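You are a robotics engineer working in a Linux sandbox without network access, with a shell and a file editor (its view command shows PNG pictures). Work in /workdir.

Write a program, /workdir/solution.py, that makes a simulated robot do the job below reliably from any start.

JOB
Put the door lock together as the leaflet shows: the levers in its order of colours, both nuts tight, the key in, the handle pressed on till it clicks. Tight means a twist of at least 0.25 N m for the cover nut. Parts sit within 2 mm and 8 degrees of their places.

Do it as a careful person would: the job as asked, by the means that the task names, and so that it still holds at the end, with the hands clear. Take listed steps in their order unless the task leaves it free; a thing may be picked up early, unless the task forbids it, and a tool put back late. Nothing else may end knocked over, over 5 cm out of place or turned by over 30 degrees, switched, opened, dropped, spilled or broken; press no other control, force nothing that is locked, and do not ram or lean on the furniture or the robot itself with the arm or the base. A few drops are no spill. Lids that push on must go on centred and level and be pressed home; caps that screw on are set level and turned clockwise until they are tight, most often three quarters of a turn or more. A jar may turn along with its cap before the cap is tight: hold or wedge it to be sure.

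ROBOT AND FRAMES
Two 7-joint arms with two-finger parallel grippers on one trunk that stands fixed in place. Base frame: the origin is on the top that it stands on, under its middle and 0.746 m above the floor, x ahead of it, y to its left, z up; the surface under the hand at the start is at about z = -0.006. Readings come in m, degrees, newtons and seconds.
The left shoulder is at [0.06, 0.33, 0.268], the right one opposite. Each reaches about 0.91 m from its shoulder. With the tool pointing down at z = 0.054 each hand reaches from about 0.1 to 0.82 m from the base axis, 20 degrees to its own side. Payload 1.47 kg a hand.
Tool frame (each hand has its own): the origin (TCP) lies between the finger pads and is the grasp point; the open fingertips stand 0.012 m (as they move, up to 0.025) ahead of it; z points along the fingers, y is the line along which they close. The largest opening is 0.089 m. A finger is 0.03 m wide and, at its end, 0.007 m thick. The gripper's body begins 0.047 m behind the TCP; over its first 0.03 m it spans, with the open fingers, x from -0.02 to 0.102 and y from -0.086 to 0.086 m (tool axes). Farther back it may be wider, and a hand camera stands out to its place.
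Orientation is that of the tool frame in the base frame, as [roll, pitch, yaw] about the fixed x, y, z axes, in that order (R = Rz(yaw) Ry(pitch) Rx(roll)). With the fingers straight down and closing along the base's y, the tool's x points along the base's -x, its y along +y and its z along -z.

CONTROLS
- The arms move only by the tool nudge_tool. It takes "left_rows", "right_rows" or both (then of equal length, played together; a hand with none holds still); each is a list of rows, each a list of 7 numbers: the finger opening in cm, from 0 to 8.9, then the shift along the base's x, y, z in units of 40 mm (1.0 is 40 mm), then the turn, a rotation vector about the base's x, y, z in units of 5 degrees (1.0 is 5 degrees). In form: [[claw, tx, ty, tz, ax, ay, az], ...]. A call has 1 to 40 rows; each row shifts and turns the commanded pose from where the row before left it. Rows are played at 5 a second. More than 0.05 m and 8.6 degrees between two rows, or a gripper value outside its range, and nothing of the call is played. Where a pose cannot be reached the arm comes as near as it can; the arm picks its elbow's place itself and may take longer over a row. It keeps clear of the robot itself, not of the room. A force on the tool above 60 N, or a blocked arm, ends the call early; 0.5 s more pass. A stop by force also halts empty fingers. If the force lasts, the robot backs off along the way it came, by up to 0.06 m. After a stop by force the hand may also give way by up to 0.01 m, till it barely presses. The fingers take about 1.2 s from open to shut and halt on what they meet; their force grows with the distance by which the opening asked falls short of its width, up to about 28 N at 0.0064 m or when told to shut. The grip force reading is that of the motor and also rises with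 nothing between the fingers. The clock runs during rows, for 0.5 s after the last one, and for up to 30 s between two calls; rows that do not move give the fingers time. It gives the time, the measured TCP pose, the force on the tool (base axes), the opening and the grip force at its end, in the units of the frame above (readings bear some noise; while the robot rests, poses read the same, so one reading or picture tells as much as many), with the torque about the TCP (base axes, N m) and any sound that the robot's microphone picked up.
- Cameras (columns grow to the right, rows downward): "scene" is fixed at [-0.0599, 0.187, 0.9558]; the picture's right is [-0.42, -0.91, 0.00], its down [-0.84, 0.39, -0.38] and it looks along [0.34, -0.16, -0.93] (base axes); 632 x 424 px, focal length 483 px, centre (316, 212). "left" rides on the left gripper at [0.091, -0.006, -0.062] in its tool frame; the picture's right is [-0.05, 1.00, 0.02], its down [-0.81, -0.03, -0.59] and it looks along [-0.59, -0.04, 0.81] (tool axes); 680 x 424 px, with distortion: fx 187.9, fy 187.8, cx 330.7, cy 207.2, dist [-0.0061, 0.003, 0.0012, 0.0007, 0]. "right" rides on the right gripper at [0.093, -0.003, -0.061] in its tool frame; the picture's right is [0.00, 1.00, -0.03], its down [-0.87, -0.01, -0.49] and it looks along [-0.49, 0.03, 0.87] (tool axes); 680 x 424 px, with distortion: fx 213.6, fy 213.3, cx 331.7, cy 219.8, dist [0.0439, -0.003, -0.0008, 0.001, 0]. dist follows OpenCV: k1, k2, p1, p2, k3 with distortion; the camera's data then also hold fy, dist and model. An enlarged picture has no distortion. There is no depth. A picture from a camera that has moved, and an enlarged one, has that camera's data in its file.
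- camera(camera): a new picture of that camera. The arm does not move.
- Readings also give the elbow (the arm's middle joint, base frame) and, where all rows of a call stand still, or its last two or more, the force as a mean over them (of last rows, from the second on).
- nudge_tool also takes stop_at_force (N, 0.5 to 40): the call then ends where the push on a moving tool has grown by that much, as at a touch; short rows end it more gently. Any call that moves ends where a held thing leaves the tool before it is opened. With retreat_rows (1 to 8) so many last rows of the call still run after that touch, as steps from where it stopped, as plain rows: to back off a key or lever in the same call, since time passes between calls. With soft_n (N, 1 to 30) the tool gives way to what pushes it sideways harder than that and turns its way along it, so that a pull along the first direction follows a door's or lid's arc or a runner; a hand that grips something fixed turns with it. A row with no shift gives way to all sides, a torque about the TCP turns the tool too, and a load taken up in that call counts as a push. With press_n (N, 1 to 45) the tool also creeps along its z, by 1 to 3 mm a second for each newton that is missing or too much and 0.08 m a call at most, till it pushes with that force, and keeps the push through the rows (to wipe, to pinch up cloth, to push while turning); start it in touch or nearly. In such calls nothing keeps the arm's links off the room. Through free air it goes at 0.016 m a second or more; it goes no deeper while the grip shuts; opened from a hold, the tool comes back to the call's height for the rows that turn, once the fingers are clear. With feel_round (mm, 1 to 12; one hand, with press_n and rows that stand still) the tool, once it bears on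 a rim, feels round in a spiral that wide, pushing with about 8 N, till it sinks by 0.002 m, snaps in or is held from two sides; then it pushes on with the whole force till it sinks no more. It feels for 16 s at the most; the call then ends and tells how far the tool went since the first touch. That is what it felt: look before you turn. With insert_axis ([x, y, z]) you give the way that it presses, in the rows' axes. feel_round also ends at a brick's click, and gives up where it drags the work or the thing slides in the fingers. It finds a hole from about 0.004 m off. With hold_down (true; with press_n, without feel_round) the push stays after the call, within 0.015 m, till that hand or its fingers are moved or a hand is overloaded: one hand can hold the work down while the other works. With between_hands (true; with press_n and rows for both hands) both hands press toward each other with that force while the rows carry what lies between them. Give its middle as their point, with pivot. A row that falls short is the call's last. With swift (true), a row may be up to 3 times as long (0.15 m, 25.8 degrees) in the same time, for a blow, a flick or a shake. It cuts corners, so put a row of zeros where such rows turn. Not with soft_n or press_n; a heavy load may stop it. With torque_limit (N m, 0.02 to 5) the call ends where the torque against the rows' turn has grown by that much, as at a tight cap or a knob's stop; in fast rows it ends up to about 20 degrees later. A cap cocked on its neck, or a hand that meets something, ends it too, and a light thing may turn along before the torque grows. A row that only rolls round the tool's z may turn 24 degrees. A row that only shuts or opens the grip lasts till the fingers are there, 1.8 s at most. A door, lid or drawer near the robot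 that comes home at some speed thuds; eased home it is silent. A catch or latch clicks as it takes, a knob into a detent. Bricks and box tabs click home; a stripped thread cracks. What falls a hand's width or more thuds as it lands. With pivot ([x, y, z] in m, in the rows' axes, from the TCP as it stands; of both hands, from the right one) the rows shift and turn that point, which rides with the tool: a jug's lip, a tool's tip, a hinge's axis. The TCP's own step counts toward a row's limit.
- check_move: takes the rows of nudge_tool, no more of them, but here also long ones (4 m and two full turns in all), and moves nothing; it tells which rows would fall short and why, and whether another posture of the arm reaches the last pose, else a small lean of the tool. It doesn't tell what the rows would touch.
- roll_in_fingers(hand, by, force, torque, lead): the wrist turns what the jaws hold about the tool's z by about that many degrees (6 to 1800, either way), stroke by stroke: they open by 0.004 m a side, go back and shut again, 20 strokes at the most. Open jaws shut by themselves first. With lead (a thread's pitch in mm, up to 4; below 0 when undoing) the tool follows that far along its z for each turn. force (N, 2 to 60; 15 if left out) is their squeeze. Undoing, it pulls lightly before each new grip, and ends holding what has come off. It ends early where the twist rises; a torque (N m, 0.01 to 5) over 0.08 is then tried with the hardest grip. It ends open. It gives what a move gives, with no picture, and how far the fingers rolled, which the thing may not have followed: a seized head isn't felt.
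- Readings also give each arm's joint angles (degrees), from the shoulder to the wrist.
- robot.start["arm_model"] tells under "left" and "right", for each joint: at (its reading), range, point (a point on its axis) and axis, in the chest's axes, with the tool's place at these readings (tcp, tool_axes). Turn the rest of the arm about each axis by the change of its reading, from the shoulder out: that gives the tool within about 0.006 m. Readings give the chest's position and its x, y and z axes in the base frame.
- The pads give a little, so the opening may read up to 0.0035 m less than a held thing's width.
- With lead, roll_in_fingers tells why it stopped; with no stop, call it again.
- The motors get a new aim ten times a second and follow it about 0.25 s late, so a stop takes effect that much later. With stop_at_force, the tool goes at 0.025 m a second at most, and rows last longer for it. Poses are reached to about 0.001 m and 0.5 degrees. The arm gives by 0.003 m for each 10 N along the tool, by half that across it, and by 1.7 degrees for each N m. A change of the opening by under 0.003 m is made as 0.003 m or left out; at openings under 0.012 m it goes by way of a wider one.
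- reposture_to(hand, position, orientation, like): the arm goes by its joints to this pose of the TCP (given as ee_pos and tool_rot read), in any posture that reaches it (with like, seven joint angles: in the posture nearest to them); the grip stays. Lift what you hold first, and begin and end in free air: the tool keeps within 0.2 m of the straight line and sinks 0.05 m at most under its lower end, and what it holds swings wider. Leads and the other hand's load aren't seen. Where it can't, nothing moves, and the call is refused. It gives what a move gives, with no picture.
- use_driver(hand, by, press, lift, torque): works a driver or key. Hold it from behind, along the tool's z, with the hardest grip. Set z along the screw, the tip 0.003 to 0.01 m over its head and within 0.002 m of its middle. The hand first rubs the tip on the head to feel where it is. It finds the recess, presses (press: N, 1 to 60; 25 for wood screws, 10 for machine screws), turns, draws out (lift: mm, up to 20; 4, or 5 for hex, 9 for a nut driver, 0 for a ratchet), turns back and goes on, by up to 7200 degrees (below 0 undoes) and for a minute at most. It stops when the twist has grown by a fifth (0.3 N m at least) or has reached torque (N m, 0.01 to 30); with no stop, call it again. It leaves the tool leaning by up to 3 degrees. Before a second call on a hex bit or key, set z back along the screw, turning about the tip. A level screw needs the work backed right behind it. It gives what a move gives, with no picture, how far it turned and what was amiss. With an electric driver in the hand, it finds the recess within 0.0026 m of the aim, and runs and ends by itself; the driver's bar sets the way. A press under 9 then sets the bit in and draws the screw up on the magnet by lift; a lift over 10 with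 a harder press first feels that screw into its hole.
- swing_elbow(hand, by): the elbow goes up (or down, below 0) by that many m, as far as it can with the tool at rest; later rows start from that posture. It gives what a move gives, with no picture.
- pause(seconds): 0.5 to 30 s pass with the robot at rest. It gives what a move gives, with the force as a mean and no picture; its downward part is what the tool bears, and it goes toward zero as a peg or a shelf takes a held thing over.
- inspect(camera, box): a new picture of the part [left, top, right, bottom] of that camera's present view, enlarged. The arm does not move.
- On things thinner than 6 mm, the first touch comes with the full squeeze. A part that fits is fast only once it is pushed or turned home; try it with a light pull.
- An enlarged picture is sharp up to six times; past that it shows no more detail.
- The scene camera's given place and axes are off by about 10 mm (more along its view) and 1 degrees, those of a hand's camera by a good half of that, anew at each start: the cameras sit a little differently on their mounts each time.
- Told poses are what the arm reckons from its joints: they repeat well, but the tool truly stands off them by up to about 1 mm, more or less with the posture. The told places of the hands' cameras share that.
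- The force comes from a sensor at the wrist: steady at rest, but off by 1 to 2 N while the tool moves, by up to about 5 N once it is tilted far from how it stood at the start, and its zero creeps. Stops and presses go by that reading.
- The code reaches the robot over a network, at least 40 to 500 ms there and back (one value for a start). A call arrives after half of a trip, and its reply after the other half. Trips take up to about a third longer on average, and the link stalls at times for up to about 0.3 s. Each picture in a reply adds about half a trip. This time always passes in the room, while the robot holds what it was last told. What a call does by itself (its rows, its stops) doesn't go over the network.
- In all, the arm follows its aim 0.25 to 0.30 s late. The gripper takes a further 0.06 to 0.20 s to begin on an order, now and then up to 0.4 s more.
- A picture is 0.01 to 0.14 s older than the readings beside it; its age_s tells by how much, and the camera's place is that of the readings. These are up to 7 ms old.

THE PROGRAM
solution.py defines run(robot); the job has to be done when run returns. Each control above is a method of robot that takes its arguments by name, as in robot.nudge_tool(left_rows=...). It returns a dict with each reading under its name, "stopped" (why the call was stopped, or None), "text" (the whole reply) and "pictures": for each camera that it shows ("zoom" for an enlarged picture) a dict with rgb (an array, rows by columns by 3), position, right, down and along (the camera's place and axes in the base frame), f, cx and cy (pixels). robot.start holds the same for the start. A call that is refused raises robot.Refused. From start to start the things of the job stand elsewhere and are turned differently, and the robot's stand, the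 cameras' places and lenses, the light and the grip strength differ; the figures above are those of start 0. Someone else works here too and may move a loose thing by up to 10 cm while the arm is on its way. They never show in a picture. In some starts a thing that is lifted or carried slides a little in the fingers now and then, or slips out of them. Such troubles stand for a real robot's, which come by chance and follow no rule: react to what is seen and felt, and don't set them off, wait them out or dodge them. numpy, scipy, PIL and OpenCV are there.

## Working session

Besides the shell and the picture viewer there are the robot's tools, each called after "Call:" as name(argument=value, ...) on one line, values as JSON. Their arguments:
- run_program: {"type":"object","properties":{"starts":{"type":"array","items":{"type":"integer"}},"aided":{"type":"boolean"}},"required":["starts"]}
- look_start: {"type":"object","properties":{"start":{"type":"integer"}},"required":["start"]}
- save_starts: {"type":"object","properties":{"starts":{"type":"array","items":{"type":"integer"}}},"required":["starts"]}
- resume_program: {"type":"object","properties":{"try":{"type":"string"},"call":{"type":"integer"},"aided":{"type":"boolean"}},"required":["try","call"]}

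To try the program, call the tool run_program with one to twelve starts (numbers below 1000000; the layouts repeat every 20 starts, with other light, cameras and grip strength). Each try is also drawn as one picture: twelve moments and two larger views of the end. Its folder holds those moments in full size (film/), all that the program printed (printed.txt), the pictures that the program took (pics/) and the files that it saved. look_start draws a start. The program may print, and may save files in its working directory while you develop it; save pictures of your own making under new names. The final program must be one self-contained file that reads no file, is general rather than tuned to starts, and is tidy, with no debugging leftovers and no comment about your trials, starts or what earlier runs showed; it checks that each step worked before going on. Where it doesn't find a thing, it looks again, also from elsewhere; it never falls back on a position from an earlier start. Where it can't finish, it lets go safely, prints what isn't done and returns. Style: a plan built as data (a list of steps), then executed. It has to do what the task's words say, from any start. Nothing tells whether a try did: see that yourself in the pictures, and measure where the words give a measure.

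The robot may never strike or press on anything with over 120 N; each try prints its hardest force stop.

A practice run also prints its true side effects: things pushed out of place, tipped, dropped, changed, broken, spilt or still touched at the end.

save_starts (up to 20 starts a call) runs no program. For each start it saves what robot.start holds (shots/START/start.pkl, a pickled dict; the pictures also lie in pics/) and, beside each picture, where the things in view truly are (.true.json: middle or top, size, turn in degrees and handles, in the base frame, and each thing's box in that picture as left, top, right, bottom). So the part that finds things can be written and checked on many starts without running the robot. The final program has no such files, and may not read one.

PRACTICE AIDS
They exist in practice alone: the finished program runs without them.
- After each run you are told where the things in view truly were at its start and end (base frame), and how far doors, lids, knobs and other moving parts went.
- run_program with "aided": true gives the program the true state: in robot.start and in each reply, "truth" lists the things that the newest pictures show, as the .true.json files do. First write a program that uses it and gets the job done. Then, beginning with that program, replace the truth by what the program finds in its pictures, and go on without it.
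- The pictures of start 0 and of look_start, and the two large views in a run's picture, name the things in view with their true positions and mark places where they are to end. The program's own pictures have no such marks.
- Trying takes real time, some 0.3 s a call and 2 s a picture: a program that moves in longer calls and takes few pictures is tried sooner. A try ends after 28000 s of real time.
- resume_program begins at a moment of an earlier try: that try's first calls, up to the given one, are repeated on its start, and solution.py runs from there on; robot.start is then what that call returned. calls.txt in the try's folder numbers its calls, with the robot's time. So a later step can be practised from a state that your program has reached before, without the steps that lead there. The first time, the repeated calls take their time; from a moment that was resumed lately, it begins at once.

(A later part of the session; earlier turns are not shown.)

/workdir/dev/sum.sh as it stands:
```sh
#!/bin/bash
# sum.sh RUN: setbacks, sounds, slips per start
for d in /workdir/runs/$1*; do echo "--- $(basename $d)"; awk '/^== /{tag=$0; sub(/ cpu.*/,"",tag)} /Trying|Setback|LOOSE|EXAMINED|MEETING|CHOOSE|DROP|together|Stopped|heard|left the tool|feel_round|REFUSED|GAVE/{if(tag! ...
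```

Call:
run_program(starts=[169,162,167,168,171,176,175,180])

```text
start 169: the program ran to its end; ended at 1380 s after 912 calls; force stops 0; side effects: none; picture: runs/069_start169/film.png
truly, at the start (base frame, m): lock case middle [0.243, 0.034, 0.02], turned -94.0 degrees; red lock lever middle [0.32, 0.191, 0.016], turned 80.0 degrees; yellow lock lever middle [0.38, 0.183, 0.016], turned -92.0 degrees; green lock lever middle [0.198, 0.21, 0.016], turned 99.0 degrees; blue lock lever middle [0.262, 0.196, 0.016], turned 65.0 degrees; latch bolt middle [0.485, -0.045, 0.01], turned 98.0 degrees; dead bolt middle [0.365, 0.048, 0.01], turned 127.0 degrees; brass follower middle [0.23, 0.282, 0.012], turned -78.0 degrees; nylon spacer middle [0.401, 0.298, 0.003], turned -69.0 degrees; handle rose middle [0.455, 0.23, 0.004], turned -89.0 degrees; lock cover middle [0.207, -0.155, 0.022], turned 74.0 degrees; square spindle middle [0.392, -0.209, 0.032], turned -29.0 degrees; door key middle [0.378, -0.26, 0.04], turned -119.0 degrees; coil spring middle [0.341, -0.334, 0.027], turned -94.0 degrees; cover nut middle [0.537, 0.158, 0.01], turned 71.0 degrees; cover nut middle [0.481, 0.138, 0.01], turned 97.0 degrees
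truly, at the end (base frame, m): lock case middle [0.247, 0.032, 0.02], turned -94.0 degrees; red lock lever middle [0.234, 0.02, 0.008], turned -94.0 degrees; yellow lock lever middle [0.235, 0.02, 0.011], turned -94.0 degrees; green lock lever middle [0.234, 0.02, 0.014], turned -94.0 degrees; blue lock lever middle [0.234, 0.02, 0.017], turned -94.0 degrees; latch bolt middle [0.276, 0.018, 0.012], turned -94.0 degrees; dead bolt middle [0.233, 0.001, 0.013], turned -94.0 degrees; brass follower middle [0.265, 0.081, 0.015], turned -93.0 degrees; nylon spacer middle [0.236, 0.043, 0.021], turned -57.0 degrees; handle rose middle [0.258, 0.082, 0.032], turned 0.0 degrees; lock cover middle [0.247, 0.032, 0.031], turned -94.0 degrees; square spindle middle [0.258, 0.081, 0.031], turned -3.0 degrees; door key middle [0.209, 0.017, 0.039], turned -94.0 degrees; coil spring middle [0.27, -0.01, 0.014], turned -94.0 degrees; cover nut middle [0.205, -0.019, 0.037], turned 58.0 degrees; cover nut middle [0.271, 0.048, 0.037], turned 175.0 degrees

start 162: the program ran to its end; ended at 1908 s after 1039 calls; force stops 0; side effects: none; picture: runs/069_start162/film.png
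truly, at the start (base frame, m): lock case middle [0.248, -0.436, 0.02], turned -108.0 degrees; red lock lever middle [0.251, -0.197, 0.017], turned 102.0 degrees; yellow lock lever middle [0.372, -0.221, 0.017], turned 69.0 degrees; green lock lever middle [0.309, -0.21, 0.017], turned 79.0 degrees; blue lock lever middle [0.191, -0.193, 0.017], turned 78.0 degrees; latch bolt middle [0.345, -0.453, 0.009], turned -107.0 degrees; dead bolt middle [0.425, -0.469, 0.01], turned -92.0 degrees; brass follower middle [0.428, -0.271, 0.012], turned 164.0 degrees; nylon spacer middle [0.282, -0.133, 0.002], turned -109.0 degrees; handle rose middle [0.334, -0.116, 0.004], turned -85.0 degrees; lock cover middle [0.176, -0.666, 0.023], turned 49.0 degrees; square spindle middle [0.38, -0.597, 0.032], turned 85.0 degrees; door key middle [0.377, -0.65, 0.04], turned -93.0 degrees; coil spring middle [0.373, -0.713, 0.027], turned -93.0 degrees; cover nut middle [0.409, -0.128, 0.009], turned 138.0 degrees; cover nut middle [0.203, -0.067, 0.009], turned 115.0 degrees
truly, at the end (base frame, m): lock case middle [0.256, -0.457, 0.02], turned -111.0 degrees; red lock lever middle [0.24, -0.465, 0.008], turned -111.0 degrees; yellow lock lever middle [0.24, -0.465, 0.011], turned -111.0 degrees; green lock lever middle [0.24, -0.465, 0.014], turned -111.0 degrees; latch bolt middle [0.28, -0.48, 0.012], turned -111.0 degrees; dead bolt middle [0.233, -0.484, 0.012], turned -111.0 degrees; brass follower middle [0.289, -0.416, 0.015], turned -109.0 degrees; nylon spacer middle [0.248, -0.444, 0.021], turned -64.0 degrees; handle rose middle [0.282, -0.413, 0.032], turned 14.0 degrees; lock cover middle [0.256, -0.458, 0.031], turned -112.0 degrees; door key middle [0.218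, -0.461, 0.039], turned -111.0 degrees; cover nut middle [0.2, -0.495, 0.037], turned -111.0 degrees; cover nut middle [0.284, -0.45, 0.037], turned -71.0 degrees; door handle middle [0.298, -0.368, 0.064], turned -110.0 degrees

start 167: the program ran to its end; ended at 1676 s after 974 calls; force stops 0; side effects: none; picture: runs/069_start167/film.png
truly, at the start (base frame, m): lock case middle [0.252, -0.338, 0.019], turned -88.0 degrees; red lock lever middle [0.145, -0.125, 0.017], turned 74.0 degrees; yellow lock lever middle [0.263, -0.157, 0.017], turned -86.0 degrees; green lock lever middle [0.205, -0.143, 0.017], turned 60.0 degrees; blue lock lever middle [0.312, -0.173, 0.017], turned -115.0 degrees; latch bolt middle [0.36, -0.276, 0.009], turned -97.0 degrees; dead bolt middle [0.424, -0.307, 0.009], turned -86.0 degrees; nylon spacer middle [0.316, -0.027, 0.002], turned -61.0 degrees; handle rose middle [0.336, 0.016, 0.003], turned -94.0 degrees; lock cover middle [0.195, -0.572, 0.022], turned 30.0 degrees; square spindle middle [0.405, -0.46, 0.031], turned 68.0 degrees; door key middle [0.397, -0.513, 0.04], turned -98.0 degrees; coil spring middle [0.388, -0.575, 0.026], turned 82.0 degrees; cover nut middle [0.47, 0.006, 0.009], turned 117.0 degrees; cover nut middle [0.413, -0.054, 0.009], turned 84.0 degrees; door handle middle [0.439, -0.57, 0.047], turned -111.0 degrees
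truly, at the end (base frame, m): lock case middle [0.26, -0.35, 0.019], turned -87.0 degrees; latch bolt middle [0.292, -0.361, 0.012], turned -87.0 degrees; dead bolt middle [0.25, -0.384, 0.012], turned -87.0 degrees; handle rose middle [0.266, -0.3, 0.031], turned -89.0 degrees; lock cover middle [0.261, -0.351, 0.031], turned -87.0 degrees; square spindle middle [0.265, -0.3, 0.03], turned -85.0 degrees; door key middle [0.228, -0.37, 0.039], turned -86.0 degrees; cover nut middle [0.283, -0.332, 0.037], turned -102.0 degrees; cover nut middle [0.226, -0.407, 0.037], turned 59.0 degrees; door handle middle [0.261, -0.252, 0.064], turned -85.0 degrees

start 168: the program ran to its end; ended at 2159 s after 1059 calls; force stops 0; side effects: none; picture: runs/069_start168/film.png
truly, at the start (base frame, m): lock case middle [0.226, -0.285, 0.017], turned -81.0 degrees; red lock lever middle [0.19, -0.149, 0.013], turned -80.0 degrees; yellow lock lever middle [0.364, -0.116, 0.013], turned -73.0 degrees; green lock lever middle [0.247, -0.136, 0.013], turned -78.0 degrees; blue lock lever middle [0.309, -0.125, 0.013], turned -77.0 degrees; latch bolt middle [0.451, -0.316, 0.006], turned 59.0 degrees; dead bolt middle [0.359, -0.313, 0.006], turned 109.0 degrees; brass follower middle [0.255, 0.015, 0.009], turned -81.0 degrees; nylon spacer middle [0.268, -0.021, -0.001], turned -123.0 degrees; handle rose middle [0.33, 0.039, 0.0], turned -83.0 degrees; lock cover middle [0.099, -0.497, 0.019], turned 117.0 degrees; square spindle middle [0.365, -0.518, 0.029], turned 156.0 degrees; door key middle [0.355, -0.572, 0.038], turned -106.0 degrees; coil spring middle [0.342, -0.635, 0.024], turned 79.0 degrees; cover nut middle [0.492, -0.027,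 0.006], turned 109.0 degrees; cover nut middle [0.483, -0.163, 0.006], turned 115.0 degrees
truly, at the end (base frame, m): lock case middle [0.229, -0.289, 0.017], turned -84.0 degrees; yellow lock lever middle [0.219, -0.304, 0.008], turned -84.0 degrees; green lock lever middle [0.219, -0.303, 0.011], turned -84.0 degrees; blue lock lever middle [0.219, -0.304, 0.014], turned -84.0 degrees; latch bolt middle [0.262, -0.298, 0.009], turned -83.0 degrees; dead bolt middle [0.221, -0.324, 0.009], turned -84.0 degrees; brass follower middle [0.24, -0.237, 0.012], turned -85.0 degrees; nylon spacer middle [0.216, -0.281, 0.018], turned -56.0 degrees; handle rose middle [0.231, -0.237, 0.029], turned -74.0 degrees; lock cover middle [0.23, -0.29, 0.029], turned -84.0 degrees; square spindle middle [0.231, -0.237, 0.028], turned 5.0 degrees; door key middle [0.197, -0.311, 0.037], turned -83.0 degrees; cover nut middle [0.197, -0.35, 0.035], turned 136.0 degrees; cover nut middle [0.251, -0.269, 0.035], turned -161.0 degrees; door handle middle [0.227, -0.188, 0.063], turned -85.0 degrees

start 171: the program ran to its end; ended at 1343 s after 864 calls; force stops 0; side effects: none; picture: runs/069_start171/film.png
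truly, at the start (base frame, m): lock case middle [0.33, -0.294, 0.019], turned -68.0 degrees; red lock lever middle [0.312, -0.144, 0.016], turned 126.0 degrees; yellow lock lever middle [0.354, -0.117, 0.016], turned 121.0 degrees; green lock lever middle [0.458, -0.074, 0.016], turned -87.0 degrees; blue lock lever middle [0.408, -0.097, 0.016], turned 124.0 degrees; latch bolt middle [0.448, -0.26, 0.009], turned -88.0 degrees; dead bolt middle [0.531, -0.262, 0.009], turned -72.0 degrees; brass follower middle [0.484, -0.002, 0.012], turned -71.0 degrees; nylon spacer middle [0.294, 0.033, 0.002], turned -82.0 degrees; handle rose middle [0.371, -0.021, 0.003], turned -114.0 degrees; lock cover middle [0.378, -0.527, 0.022], turned 106.0 degrees; square spindle middle [0.476, -0.433, 0.031], turned -174.0 degrees; door key middle [0.485, -0.484, 0.039], turned -80.0 degrees; coil spring middle [0.485, -0.564, 0.026], turned 120.0 degrees; cover nut middle [0.541, -0.009, 0.009], turned 118.0 degrees; cover nut middle [0.258, -0.017, 0.009], turned 62.0 degrees
truly, at the end (base frame, m): lock case middle [0.331, -0.291, 0.019], turned -75.0 degrees; red lock lever middle [0.323, -0.306, 0.008], turned -75.0 degrees; yellow lock lever middle [0.323, -0.306, 0.01], turned -75.0 degrees; green lock lever middle [0.323, -0.306, 0.013], turned -75.0 degrees; blue lock lever middle [0.323, -0.306, 0.016], turned -75.0 degrees; latch bolt middle [0.363, -0.294, 0.012], turned -75.0 degrees; dead bolt middle [0.328, -0.325, 0.012], turned -75.0 degrees; brass follower middle [0.333, -0.24, 0.015], turned -75.0 degrees; nylon spacer middle [0.318, -0.285, 0.02], turned -7.0 degrees; handle rose middle [0.325, -0.242, 0.031], turned -144.0 degrees; lock cover middle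 [0.332, -0.291, 0.03], turned -75.0 degrees; square spindle middle [0.325, -0.242, 0.03], turned -165.0 degrees; door key middle [0.301, -0.317, 0.038], turned -75.0 degrees; coil spring middle [0.367, -0.323, 0.014], turned -73.0 degrees; cover nut middle [0.348, -0.269, 0.036], turned 180.0 degrees; cover nut middle [0.309, -0.353, 0.036], turned 78.0 degrees

start 176: the program ran to its end; ended at 1462 s after 958 calls; force stops 0; side effects: none; picture: runs/069_start176/film.png
truly, at the start (base frame, m): lock case middle [0.25, -0.334, 0.011], turned -87.0 degrees; red lock lever middle [0.258, -0.16, 0.008], turned -87.0 degrees; yellow lock lever middle [0.141, -0.175, 0.008], turned -85.0 degrees; green lock lever middle [0.309, -0.155, 0.008], turned -83.0 degrees; blue lock lever middle [0.192, -0.169, 0.008], turned -83.0 degrees; latch bolt middle [0.329, -0.3, 0.0], turned -88.0 degrees; dead bolt middle [0.417, -0.237, 0.001], turned -109.0 degrees; brass follower middle [0.103, -0.05, 0.003], turned -59.0 degrees; nylon spacer middle [0.166, -0.1, -0.006], turned -82.0 degrees; handle rose middle [0.279, 0.005, -0.005], turned -113.0 degrees; lock cover middle [0.077, -0.468, 0.012], turned -93.0 degrees; square spindle middle [0.355, -0.458, 0.023], turned -97.0 degrees; door key middle [0.361, -0.511, 0.031], turned -84.0 degrees; coil spring middle [0.368, -0.573, 0.018], turned 96.0 degrees; cover nut middle [0.358, 0.013, 0.0], turned 101.0 degrees; cover nut middle [0.416, -0.1, 0.0], turned 106.0 degrees
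truly, at the end (base frame, m): lock case middle [0.255, -0.336, 0.011], turned -85.0 degrees; red lock lever middle [0.245, -0.349, -0.001], turned -85.0 degrees; green lock lever middle [0.245, -0.349, 0.005], turned -85.0 degrees; latch bolt middle [0.287, -0.344, 0.003], turned -84.0 degrees; dead bolt middle [0.247, -0.369, 0.004], turned -85.0 degrees; handle rose middle [0.258, -0.285, 0.022], turned -107.0 degrees; lock cover middle [0.256, -0.335, 0.022], turned -84.0 degrees; square spindle middle [0.258, -0.286, 0.022], turned 6.0 degrees; door key middle [0.224, -0.356, 0.03], turned -84.0 degrees; coil spring middle [0.286, -0.373, 0.005], turned -85.0 degrees; cover nut middle [0.277, -0.316, 0.028], turned 49.0 degrees; cover nut middle [0.223, -0.394, 0.028], turned 134.0 degrees; door handle middle [0.254, -0.238, 0.055], turned -84.0 degrees

start 175: the program ran to its end; ended at 4681 s after 1673 calls; force stops 0; side effects: none; picture: runs/069_start175/film.png
truly, at the start (base frame, m): lock case middle [0.268, -0.041, 0.012], turned -99.0 degrees; red lock lever middle [0.245, 0.143, 0.009], turned -93.0 degrees; yellow lock lever middle [0.406, 0.144, 0.009], turned -89.0 degrees; green lock lever middle [0.301, 0.143, 0.009], turned -94.0 degrees; blue lock lever middle [0.354, 0.144, 0.009], turned -93.0 degrees; latch bolt middle [0.444, -0.048, 0.002], turned 87.0 degrees; dead bolt middle [0.365, -0.067, 0.002], turned 93.0 degrees; brass follower middle [0.127, 0.266, 0.004], turned -79.0 degrees; nylon spacer middle [0.268, 0.31, -0.005], turned -117.0 degrees; handle rose middle [0.354, 0.29, -0.004], turned -34.0 degrees; lock cover middle [0.282, -0.224, 0.014], turned 71.0 degrees; square spindle middle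 [0.405, -0.161, 0.024], turned 160.0 degrees; door key middle [0.399, -0.213, 0.032], turned -97.0 degrees; coil spring middle [0.412, -0.277, 0.019], turned 79.0 degrees; cover nut middle [0.386, 0.372, 0.002], turned 122.0 degrees; cover nut middle [0.448, 0.292, 0.002], turned 92.0 degrees
truly, at the end (base frame, m): lock case middle [0.274, -0.036, 0.012], turned -101.0 degrees; yellow lock lever middle [0.261, -0.046, 0.003], turned -101.0 degrees; green lock lever middle [0.26, -0.046, 0.006], turned -101.0 degrees; blue lock lever middle [0.26, -0.046, 0.009], turned -101.0 degrees; latch bolt middle [0.301, -0.054, 0.005], turned -101.0 degrees; dead bolt middle [0.256, -0.066, 0.005], turned -101.0 degrees; brass follower middle [0.298, 0.01, 0.007], turned -101.0 degrees; nylon spacer middle [0.264, -0.024, 0.013], turned 53.0 degrees; handle rose middle [0.354, 0.29, -0.004], turned -34.0 degrees; lock cover middle [0.274, -0.036, 0.023], turned -100.0 degrees; square spindle middle [0.405, -0.161, 0.024], turned 160.0 degrees; door key middle [0.266, 0.323, 0.003], turned 175.0 degrees; cover nut middle [0.227, -0.082, 0.029], turned -137.0 degrees; cover nut middle [0.299, -0.023, 0.029], turned 27.0 degrees; door handle middle [0.447, -0.254, 0.041], turned -97.0 degrees

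start 180: the program ran to its end; ended at 1405 s after 913 calls; force stops 0; side effects: none; picture: runs/069_start180/film.png
truly, at the start (base frame, m): lock case middle [0.247, -0.013, 0.013], turned -49.0 degrees; red lock lever middle [0.373, 0.19, 0.01], turned -72.0 degrees; yellow lock lever middle [0.258, 0.173, 0.01], turned -81.0 degrees; green lock lever middle [0.206, 0.162, 0.01], turned 96.0 degrees; blue lock lever middle [0.318, 0.18, 0.01], turned 99.0 degrees; latch bolt middle [0.42, -0.04, 0.003], turned -91.0 degrees; dead bolt middle [0.377, 0.021, 0.003], turned -95.0 degrees; brass follower middle [0.431, 0.264, 0.006], turned -16.0 degrees; nylon spacer middle [0.153, 0.32, -0.004], turned -78.0 degrees; handle rose middle [0.31, 0.282, -0.003], turned -111.0 degrees; lock cover middle [0.171, -0.208, 0.015], turned -6.0 degrees; square spindle middle [0.399, -0.151, 0.025], turned 152.0 degrees; door key middle [0.386, -0.202, 0.033], turned -114.0 degrees; coil spring middle [0.367, -0.272, 0.02], turned 76.0 degrees; cover nut middle [0.402, 0.367, 0.003], turned 113.0 degrees; cover nut middle [0.106, 0.223, 0.003], turned 124.0 degrees
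truly, at the end (base frame, m): lock case middle [0.257, -0.019, 0.013], turned -47.0 degrees; red lock lever middle [0.257, -0.036, 0.002], turned -47.0 degrees; yellow lock lever middle [0.257, -0.036, 0.005], turned -47.0 degrees; green lock lever middle [0.257, -0.036, 0.007], turned -47.0 degrees; blue lock lever middle [0.257, -0.036, 0.01], turned -47.0 degrees; latch bolt middle [0.287, -0.007, 0.006], turned -46.0 degrees; dead bolt middle [0.27, -0.05, 0.006], turned -47.0 degrees; brass follower middle [0.234, 0.027, 0.009], turned -47.0 degrees; handle rose middle [0.228, 0.022, 0.025], turned -22.0 degrees; lock cover middle [0.257, -0.019, 0.025], turned -46.0 degrees; square spindle middle [0.228, 0.022, 0.024], turned 43.0 degrees; door key middle [0.245, -0.057, 0.033], turned -47.0 degrees; coil spring middle [0.303, -0.033, 0.008], turned -47.0 degrees; cover nut middle [0.267, -0.084, 0.031], turned -45.0 degrees; cover nut middle [0.261, 0.009, 0.031], turned -56.0 degrees; door handle middle [0.196, 0.057, 0.057], turned -47.0 degrees
```

```bash
cd /workdir; dev/sum.sh 069_start175 150 | grep -v feel_round | cut -c1-150 | head -90; for s in 169 162 167 168 171 176 180; do echo "-- $s"; grep -h "PRINT\|heard\|left the tool" runs/069_start$s/log.txt | sed 's/.*} //' | cut -c1-100 | uniq -c; done
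```

```text
--- 069_start175
== set_in follower call 72
PRINT Setback: the follower has to be gripped anew.
   EXAMINED follower at [445. -49.   3.] -> 0.71 [445.  -48.8   3.4] up [ 0.   -0.01  1.  ] low -0.1 v48 12s
   LOOSE follower [  28.69  176.61   -3.64   -0.31    0.13 -173.26]
   CHOOSE left [ 0.  0. 16.  0.  0.  0.] lean 0 w 18.2 cost 0  room 20.0 at [452. -49.  -9.  -0.  -0.  88.] v49 3s
== set_in spacer call 310
PRINT Setback: the hand met something over the spacer.
== straighten key call 823
   CHOOSE left [ 0.  0. 52.  0.  0. 90.] lean 0 w 4.6 cost 0  room 14.4 at [ 237.  -47.   -6.    3.   -4. -100.] v214 0s
   LOOSE key [-0.68 -0.18  0.05  7.98  0.44  0.07]
PRINT Setback: the key does not sit right.
   LOOSE key [-0.68 -0.18  0.05  7.98  0.44  0.07]
   CHOOSE left [ 0.  0. 52.  0.  0. 90.] lean 0 w 4.6 cost 0  room 14.8 at [ 237.  -47.   -6.    6.   -7. -100.] v218 1s
PRINT Setback: the key has to be gripped anew.
   EXAMINED key at [366. -67.  27.] -> 0.53 [366.  -67.1  26.2] up [-0.01  0.01  1.  ] low -0.9 v227 14s
   EXAMINED key at [329. -34.  23.] -> 0.61 [365.7 -67.7  26.7] up [-0.   -0.01  1.  ] low -0.4 v230 15s
   LOOSE key [ -3.06 129.58  -3.03  -0.78  -0.02  13.82]
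   CHOOSE left [ 0.  0. 52.  0.  0. 90.] lean 0 w 4.6 cost 0  room 20.0 at [365. -68.  -9.  -1.   1. -86.] v231 31s
PRINT Setback: the key has to be gripped anew.
   EXAMINED key at [444. -37.  43.] -> 0.52 [446.5 -29.4  -5.1] up [ 1.   -0.01 -0.01] low 0.8 v240 15s
   EXAMINED key at [515.  40.  27.] -> 0.25 [516.6  50.9  24.8] up [-0.23 -0.97  0.09] low 23.9 v243 14s
   EXAMINED key at [ 516. -114.   11.] -> 0.22 [ 518.  -112.6    8.6] up [ 0.15 -0.98  0.15] low 9.2 v246 14s
   EXAMINED/RUMMAGED key at [444. -49.] -> 0.36 [513.9 -47.5   3.5] up [0.16 0.99 0.  ] low 0.2 v252 117s
   LOOSE key [-19.87 208.87   1.49   7.39 -90.6    7.79]
   CHOOSE left [-2. -4. 11.  0. 90.  0.] lean 0 w 12.8 cost 0 SPARE room 15.5 at [446. -65.  -5. -70. -69. -69.] v253 0s
   MEETING 50.4 0 [array([-0.68, -0.71, -0.18]), array([-0.68,  0.71, -0.18])] gap 91 12s
PRINT Setback: the key has to be gripped anew.
   EXAMINED key at [460. -46.  -6.] -> 0.50 [459.1 -46.   -5.9] up [ 1.    0.02 -0.  ] low 0.0 v267 14s
   EXAMINED key at [516.  41.  27.] -> 0.21 [517.9  53.5  25. ] up [-0.14 -0.97 -0.2 ] low 17.0 v270 13s
   EXAMINED key at [ 513. -107.   27.] -> 0.28 [ 518.3 -103.5    9.5] up [-0.13  0.99  0.03] low 7.0 v273 13s
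   EXAMINED/RUMMAGED key at [444. -48.] -> 0.47 [459.2 -45.5  -6.6] up [1.   0.07 0.  ] low -0.9 v279 114s
   EXAMINED key at [266. -40.  59.] -> 0.31 [257.2 -53.7  48.3] up [-0.08 -0.03  1.  ] low 21.1 v286 14s
   EXAMINED key at [ 226. -109.   26.] -> 0.32 [ 245.7 -102.5    8.9] up [ 0.01  1.   -0.  ] low 5.5 v289 13s
   EXAMINED key at [ 272. -187.   35.] -> 0.34 [ 282.3 -208.4    3.8] up [0.   1.   0.01] low 0.7 v292 14s
   EXAMINED/RUMMAGED key at [274. -37.] -> 0.26 [ 269.6 -110.7   36.6] up [-0.04 -1.    0.06] low 34.8 v298 115s
   EXAMINED key at [516.  23.  18.] -> 0.20 [518.9  43.4  22. ] up [-0.12 -0.93  0.36] low 15.9 v305 13s
   EXAMINED key at [ 529. -106.   31.] -> 0.14 [ 526.9 -101.1   21.8] up [ 0.15 -0.98 -0.16] low 14.8 v308 14s
   EXAMINED key at [ 442. -138.   11.] -> 0.31 [ 443.4 -144.8   11. ] up [-0.01  1.    0.02] low 8.2 v311 15s
   EXAMINED/RUMMAGED key at [574. -48.] -> 0.37 [552.3 -60.    5.8] up [ 0.15  0.98 -0.09] low 0.3 v317 117s
   LOOSE key [ -74.49  204.99    0.26 -115.87  -22.92 -115.83]
   CHOOSE left [ -2.  -4.  11. 127.   0. 127.] lean 0 w 12.8 cost 0 SPARE room 20.0 at [452. -11.  -6.  78. -63.  77.] v318 0s
   MEETING 60.9 0 [array([-0.68, -0.71, -0.18]), array([-0.68,  0.71, -0.18])] gap 22 14s
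PRINT Setback: the key has to be gripped anew.
   EXAMINED key at [330. 405.  24.] -> 0.32 [331.9 409.6   4.8] up [-0.01  1.   -0.01] low 1.1 v331 13s
   EXAMINED key at [297. 431.  35.] -> 0.38 [299.5 443.7   3.8] up [-0.02  1.    0.01] low 0.9 v334 13s
   EXAMINED key at [304. 442.   7.] -> 0.32 [304.8 448.6   1.9] up [ 0.02  1.   -0.02] low -1.9 v337 14s
   EXAMINED/RUMMAGED key at [267. 312.] -> 0.35 [356.3 445.2   0.5] up [0.25 0.97 0.04] low -1.9 v343 114s
   EXAMINED key at [500. 241.  23.] -> 0.33 [531.8 281.    3.9] up [-0.01  1.   -0.  ] low 0.5 v350 14s
   EXAMINED key at [338. 178.  35.] -> 0.26 [358.9 166.   26.8] up [-0.  0.  1.] low -0.3 v353 15s
   EXAMINED key at [361. 142.  35.] -> 0.23 [357.6 117.9  31.6] up [ 0.    1.   -0.01] low 28.1 v356 14s
   EXAMINED/RUMMAGED key at [397. 312.] -> 0.36 [303.6 446.2  -1.7] up [-0.83  0.56 -0.01] low -1.3 v362 123s
   EXAMINED key at [304. 476.   3.] -> 0.33 [305.5 483.2   2.3] up [ 0.01  1.   -0.01] low -1.2 v369 15s
   EXAMINED key at [304. 497.   7.] -> 0.33 [306.1 481.1   3.8] up [ 0.01  1.   -0.03] low -0.2 v372 15s
   EXAMINED key at [341. 464.  20.] -> 0.35 [304.3 476.2   2.5] up [-0.02  1.   -0.01] low -1.0 v375 16s
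   EXAMINED/RUMMAGED key at [307. 436.] -> 0.22 [255.8 416.2  13.6] up [-0.35  0.88 -0.31] low 2.9 v381 125s
   EXAMINED key at [200. 401.  18.] -> 0.31 [192.1 405.9  31. ] up [-0.03 -0.99  0.16] low 31.4 v388 14s
   EXAMINED key at [189. 444.  19.] -> 0.33 [187.7 434.4   3.6] up [ 0.01  1.   -0.  ] low 0.2 v391 15s
   EXAMINED key at [302. 513.  35.] -> 0.29 [303.8 523.4   4. ] up [ 0.01  1.   -0.01] low 0.4 v394 15s
   #1328 REFUSED the robot refused reposture_to: it found no way there; nothing moved
   #1329 REFUSED the robot refused reposture_to: it found no way there; nothing moved
   EXAMINED/RUMMAGED key at [162. 389.] -> 0.33 [137.8 358.1   0.8] up [0.06 1.   0.02] low -2.1 v400 121s
   EXAMINED key at [252. 164.  11.] -> 0.43 [256.  121.6   6.1] up [0.   1.   0.01] low 3.0 v407 14s
   EXAMINED key at [243. 133.  35.] -> 0.40 [256.8 120.9   3.8] up [0.04 1.   0.01] low 0.8 v410 13s
   EXAMINED key at [256. 124.  11.] -> 0.24 [252.5 163.9  31.8] up [ 0.02  1.   -0.01] low 28.3 v413 14s
   EXAMINED/RUMMAGED key at [162. 236.] -> 0.38 [105.9 267.1   1.5] up [0.03 1.   0.08] low -2.1 v419 120s
   EXAMINED key at [322. 163.  20.] -> 0.22 [332.3 162.4  31.9] up [-0.08  1.    0.04] low 29.5 v426 15s
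   EXAMINED key at [266. 164.  35.] -> 0.40 [259.7 120.4   3.8] up [0.01 1.   0.01] low 0.7 v429 15s
   EXAMINED key at [344. 165.  35.] -> 0.17 [348.3 162.4  35.9] up [-0.04  1.    0.02] low 33.0 v432 14s
   EXAMINED/RUMMAGED key at [307. 189.] -> 0.36 [256.7 121.5   5.2] up [-0.34  0.94 -0.01] low 1.9 v438 117s
   EXAMINED key at [ 395. -214.   59.] -> 0.28 [ 377.1 -211.5   19.3] up [-0.01  1.   -0.  ] low 15.9 v445 15s
   EXAMINED key at [ 464. -226.    3.] -> 0.34 [ 447.2 -204.9   41.6] up [0.01 0.01 1.  ] low 14.5 v448 15s
   EXAMINED key at [ 386. -265.   35.] -> 0.33 [ 370.7 -272.7   28.4] up [-0.04  1.    0.  ] low 25.2 v451 13s
   EXAMINED/RUMMAGED key at [ 399. -213.] -> 0.27 [ 465.  -217.8   19.3] up [ 0.15 -0.99  0.06] low 17.5 v457 122s
   EXAMINED key at [265. -41.  59.] -> 0.30 [274.6 -25.1  28.5] up [-0.01  1.   -0.01] low 25.0 v464 16s
   EXAMINED key at [302.   1.  26.] -> 0.34 [326.   -8.4  19.5] up [-0.02  1.    0.03] low 16.9 v467 15s
   EXAMINED key at [223. -61.  26.] -> 0.33 [220.6 -64.4  18.5] up [-0.02  1.    0.04] low 16.1 v470 15s
   EXAMINED/RUMMAGED key at [274. -37.] -> 0.26 [ 269.6 -110.8   35.4] up [-0.15 -0.99  0.06] low 33.5 v476 123s
   EXAMINED key at [ 465. -249.   -6.] -> 0.31 [ 451.3 -251.7   34.6] up [-0.02  1.    0.01] low 31.5 v483 15s
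   EXAMINED key at [ 447. -246.    7.] -> 0.34 [ 449.  -246.6   20.1] up [0.03 1.   0.01] low 17.2 v486 14s
   EXAMINED key at [ 456. -294.    3.] -> 0.30 [ 460.7 -291.8    1. ] up [-0.04  1.    0.02] low -1.8 v489 14s
   EXAMINED/RUMMAGED key at [ 529. -213.] -> 0.32 [ 474.6 -198.3   11.9] up [-0.13  0.99 -0.01] low 8.3 v495 123s
   EXAMINED key at [ 475. -183.    3.] -> 0.35 [ 470.9 -180.4   12.4] up [-0.01  1.   -0.  ] low 9.0 v502 15s
   EXAMINED key at [ 472. -212.    3.] -> 0.35 [ 468.5 -216.1    0.6] up [ 0.03 -0.99  0.14] low 0.8 v505 15s
   EXAMINED key at [ 471. -237.   19.] -> 0.37 [ 463.6 -239.5   12. ] up [-0.03  1.   -0.01] low 8.4 v508 13s
   EXAMINED/RUMMAGED key at [439. -90.] -> 0.26 [ 420.5 -135.9   11.2] up [ 0.14 -0.99 -0.03] low 7.2 v514 122s
   EXAMINED key at [ 283. -206.   11.] -> 0.37 [ 282.5 -205.6    5. ] up [-0.01  1.    0.03] low 2.5 v521 14s
   EXAMINED key at [243. -98.  26.] -> 0.32 [ 249.7 -107.7   18.7] up [-0.01  1.   -0.01] low 15.1 v524 14s
   EXAMINED key at [ 268. -205.    3.] -> 0.37 [ 266.2 -212.2    2.6] up [0.01 1.   0.  ] low -0.8 v527 14s
   EXAMINED/RUMMAGED key at [ 294. -137.] -> 0.31 [ 282.5 -207.8    4.9] up [0.26 0.96 0.07] low 1.7 v533 98s
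-- 169
      1 heard: snap
      1 PRINT The lock is together.
-- 162
      1 PRINT Setback: the fourth lever is not where it should be.
      2 PRINT Setback: the fingers met something beside the spacer.
      1 PRINT Setback: the spacer has to be gripped anew.
      1 PRINT Setback: the first nut is not where it should be.
      1 heard: snap
      1 PRINT The lock is together.
-- 167
      1 PRINT Setback: the fourth lever is not where it should be.
      1 PRINT Setback: the second nut is not where it should be.
      1 heard: snap
      1 PRINT The lock is together.
-- 168
      1 PRINT Setback: the spring is not under the fingers.
      1 PRINT Setback: the rose is not where it should be.
      1 heard: snap
      1 PRINT The lock is together.
-- 171
      1 heard: snap
      1 PRINT The lock is together.
-- 176
      1 PRINT Setback: the first nut is not where it should be.
      1 heard: snap
      1 PRINT The lock is together.
-- 180
      2 PRINT Setback: the fingers met something beside the third lever.
      1 PRINT Setback: the third lever has to be gripped anew.
      1 heard: snap
      1 PRINT The lock is together.
```

```bash
cd /workdir && for f in runs/0{58,60,65,68,69}_start*/log.txt; do echo "$(echo $f | cut -c6-17) $(grep -h 'FITTED key\|LOOSE key' $f | head -3 | sed 's/ *FITTED key//; s/  */ /g' | tr '\n' ' ')"; done; awk '/== set_in key/,/does not sit right/' runs/069_start175/log.txt | tail -42 | cut -c1-170
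```

```text
058_start110  [ 0.01 -0.01 -0.01 -0.16 -0.03 0.52] 
058_start111  [ 0.12 0.04 -0. -2.86 -2.03 -0.28]  [-0.07 -0.08 0.03 2.12 -1.76 -0.27]  [ 0.09 -0.14 0.06 3.67 0.33 0. ] 
058_start113  [-0.28 -0.14 0.01 3.67 -0.39 -0.98]  [-0.25 -0.13 0.03 3.49 -0.43 -0.79]  [-0.21 -0.14 0.03 3.77 -0.73 -0.95] 
058_start114  [ 0.4 0. 0.08 -0.01 -0.09 0.13] 
058_start117  [-0.27 -0.01 0.01 -0.45 0.17 -0.51] 
058_start119  [ 0.06 -0.17 0.03 3.92 -0.72 -0.39]  [ 0.04 -0.14 -0.02 3.25 -0.44 -0.55]  [-0.11 -0.13 -0.02 3.24 0.1 -0.79] 
060_start140 
060_start142  [-0.36 -0.02 0.09 -0.49 -0.22 -0.56] 
060_start147  [ 0.23 -0.02 0.02 0.64 -0.15 1.05] 
060_start148  [-0.11 0.01 0.03 -0.33 0.1 -0.78] 
060_start155  [ 0.28 0.15 0.01 -3.8 1.04 1.23]  [ 0.17 0.13 -0.02 -3.34 0.1 -0.85]  [ 0.72 -0.03 -0.16 0.59 -0.11 -0.88] 
060_start156  [ 0.2 -0.16 0.1 4.1 -0.39 -0.04]  [ 0.2 -0.19 0.08 5.01 -0.48 0.6 ]  [ 0.05 0.03 -0. -0.78 -0.18 -0.05] 
065_start141  [ 0.11 0. 0.02 -0.73 -0.25 0.45] 
065_start143 
065_start144 
065_start145  [-0.65 -0.02 -0.01 5.83 0.06 -0.94]  [-0.22 -0.13 0.02 3.72 -0.51 -0.5 ]  [-0.18 0.01 0. 0.03 0.02 -0.41] 
065_start158 
065_start160  [ 0.23 0.03 -0.02 6.89 -0.27 -0.84]  [ 0.03 -0.01 -0.03 3.87 0.04 0.43]  [-0.17 -0.15 0.07 4.17 0.32 -0.63] 
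068_start146  [-0.1 -0.09 0.06 1.85 -1.18 -1.33]  [-0.11 -0.14 0.03 3.64 0.59 -0.27]  [ 0.22 0.01 -0.02 0.06 0.03 -1. ] 
068_start149 
068_start150  [ 0.07 -0.01 -0.11 2.84 -0.69 -1.25]  [-0.21 0.03 -0. -0.75 0.27 -0.57] 
068_start163  [-0.1 -0.15 0.04 3.8 -0.5 0.14]  [-0.05 -0.01 -0.01 -0.14 0.2 -0.35] 
068_start164  [-0.45 0.01 -0.04 4.84 -0.67 -1.54]  [-0.06 -0.03 -0.02 0.92 -0.04 -1.1 ] 
068_start178  [ 0.23 -0.12 0.06 3.25 0.2 0.85]  [ 0.02 -0. 0.01 0.13 -0.06 1.02] 
069_start162  [-0.14 0. 0.04 -0.08 0.01 -0.44] 
069_start167  [ 0.08 -0.09 0.1 2.2 0.07 -0.22]  [ 0.16 -0. 0.07 -0.12 -0.19 0.77] 
069_start168  [ 0.22 -0.14 0.1 3.96 -0.67 -0.58]  [-0.03 0.02 0.05 -0.58 -0.05 1.25] 
069_start169  [ 0.23 -0.14 0.03 3.46 -0.58 -0.24]  [ 0.04 -0.18 0.06 4.06 1.08 0.71]  [ 0.3 -0.14 0.05 4.06 -0.21 0.96] 
069_start171  [-0.19 0.02 -0. -0.46 0.15 -0.57] 
069_start175  [ 0.46 -0.16 0.05 4.61 -0.31 1.05]  LOOSE key [-0.68 -0.18 0.05 7.98 0.44 0.07]  LOOSE key [-0.68 -0.18 0.05 7.98 0.44 0.07] 
069_start176  [-0.16 -0.1 0.06 2.5 -2.29 -0.59]  [-0.21 -0.01 -0.03 -0.04 -0.02 0.78] 
069_start180  [ 0.07 0.01 0.07 -0.34 0.05 -1.3 ] 
      held [-0.34  0.02  0.27  0.25  0.8  -0.  ] to seat [132.86 188.77  96.38  -0.72   0.09   3.77]
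   #806 t1308 l repos [236.6 -47.4 172.8] g4.0 F [ 0.4 -0.3 -0.9] [-73.  -6.   8. 133.   1.  53. -55.] cl121  
      fit190 v? key: 0.83 seen 187 [ 0.02  0.24  0.1  -0.08 -0.03 -0.  ] 0.0s 
      held [-0.08  0.01  0.37  0.23  0.88 -0.  ] to seat [ -0.74  -0.78 102.33  -0.61   0.29   0.19]
      fit191 v206 case: 0.65 seen 668 [-0.74  0.96  0.23  0.03  0.02 -0.06] 0.2s 
      fit192 v207 cover: 0.85 seen 338 [-0.22  0.16  0.09  0.52 -0.01  0.49] 0.1s 
   #810 t1310 l nudge [237.5 -46.8 108.8] g4.0 F [ 0.2 -0.1 -0.7]  
   #811 t1311 l pause [237.6 -46.9 109.3] g4.0 F [ 0.3 -0.3 -0.5] {'seconds': 0.6} 
      fit193 v? key: 0.80 seen 203 [-0.32  4.04  0.2   9.18  0.69 -5.85] 1.1s 
   #813 t1313 l nudge [238.1 -46.9 124.6] g4.0 F [ 0.2 -0.3 -0.9]  
      fit194 v? key: 0.64 seen 375 [ 0.02  0.21  0.17 -0.11  0.06 -0.01] 2.1s CONFIRM
   #815 t1316 l nudge [237.6 -47.4 109.8] g4.0 F [ 0.3 -0.2 -0.3]  
      held [ 0.16 -0.02  0.54  0.28  0.99 -0.01] to seat [-0.06  0.24 39.97 -0.12  0.27  0.28]
      fit195 v210 case: 0.70 seen 599 [-0.59 -1.03  0.34  0.05  0.01 -0.03] 0.1s 
      fit196 v211 cover: 0.85 seen 317 [ 0.37  0.28  0.19  0.24 -0.03  0.06] 0.1s 
   #818 t1318 l nudge [236.7 -46.9  97.5] g4.0 F [ 0.3 -0.1 -0.6]  
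   #819 t1324 l nudge [236.5 -46.8  70.1] g4.0 F [ 0.  -0.1  0. ] {'stop_at_force': 4.0} stopped in row 30 (left hand) TOUCH
   DEPTH [0.44 0.3  0.18 0.06 0.07 0.21]
   #820 t1326 l nudge [236.5 -46.7  70. ] g10.0 F [ 0.  -0.1 -0.5]  
   #821 t1327 l nudge [235.8 -46.4 116.8] g10.0 F [ 0.3  0.  -0.6]  
      fit197 v212 case: 0.69 seen 544 [ 0.21  0.12  0.1   0.06  0.04 -0.04] 0.1s 
      fit198 v213 key: 0.81 seen 59 [ 0.25 -3.01 -0.06  4.56 -0.36  0.81] 0.0s 
   FITTED key [ 0.46 -0.16  0.05  4.61 -0.31  1.05]
== straighten key call 823 cpu 204
   CHOOSE left [ 0.  0. 52.  0.  0. 90.] lean 0 w 4.6 cost 0  room 14.4 at [ 237.  -47.   -6.    3.   -4. -100.] v214 0s
   #824 t1329 l repos [231.1 -45.4 172. ] g10.0 F [ 0.2 -0.1 -0.5] [-61.  -9.  -6. 137.   4.  49. -60.] cl118  
      fit199 v214 key: 0.83 seen 64 [ 0.19 -0.01  0.05  0.02 -0.14 -0.  ] 0.0s 
   #826 t1330 l nudge [231.  -45.6 171.8] g16.0 F [ 0.2  0.  -0.4]  
   #827 t1334 l nudge [227.9 -44.3 106.7] g16.0 F [ 0.5 -0.1 -0.3] {'stop_at_force': 6} 
      fit200 v215 key: 0.76 seen 69 [ 0.52 -0.21  0.06  0.34  0.11 -0.03] 0.0s 
   #829 t1335 l pause [227.8 -44.3 106.6] g16.0 F [ 0.3 -0.1 -0.2] {'seconds': 0.6} 
   #830 t1337 l nudge [228.4 -44.9  94.2] g16.0 F [ 0.4 -0.6  0.1] {'stop_at_force': 5} 
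   #831 t1339 l nudge [230.  -46.2  70.3] g16.0 F [ 0.2 -0.1 -0.4] {'stop_at_force': 5} 
   #832 t1340 l nudge [230.  -45.9  70.1] g4.0 F [ 0.2  0.2 -0.2]  
   #833 t1342 l nudge [236.7 -46.9  71.9] g4.0 F [ 0.1 -0.2 -0.4]  
   #834 t1343 l nudge [236.3 -46.6  70.4] g4.0 F [ 0.   0.  -0.3] {'stop_at_force': 2} stopped in row 5 (left hand) TOUCH
   #835 t1345 l nudge [237.1 -46.2  70.2] g10.0 F [ 0.1 -0.1 -0.3]  
   #836 t1346 l nudge [236.6 -46.1 116.4] g10.0 F [ 0.3  0.  -0.4]  
      fit201 v216 case: 0.67 seen 583 [ 0.67  0.09 -0.02 -0.02  0.    0.51] 0.1s 
      fit202 v217 key: 0.79 seen 59 [-0.25 -5.08 -0.29  7.86  0.67  0.4 ] 1.2s 
   LOOSE key [-0.68 -0.18  0.05  7.98  0.44  0.07]
PRINT Setback: the key does not sit right.
```

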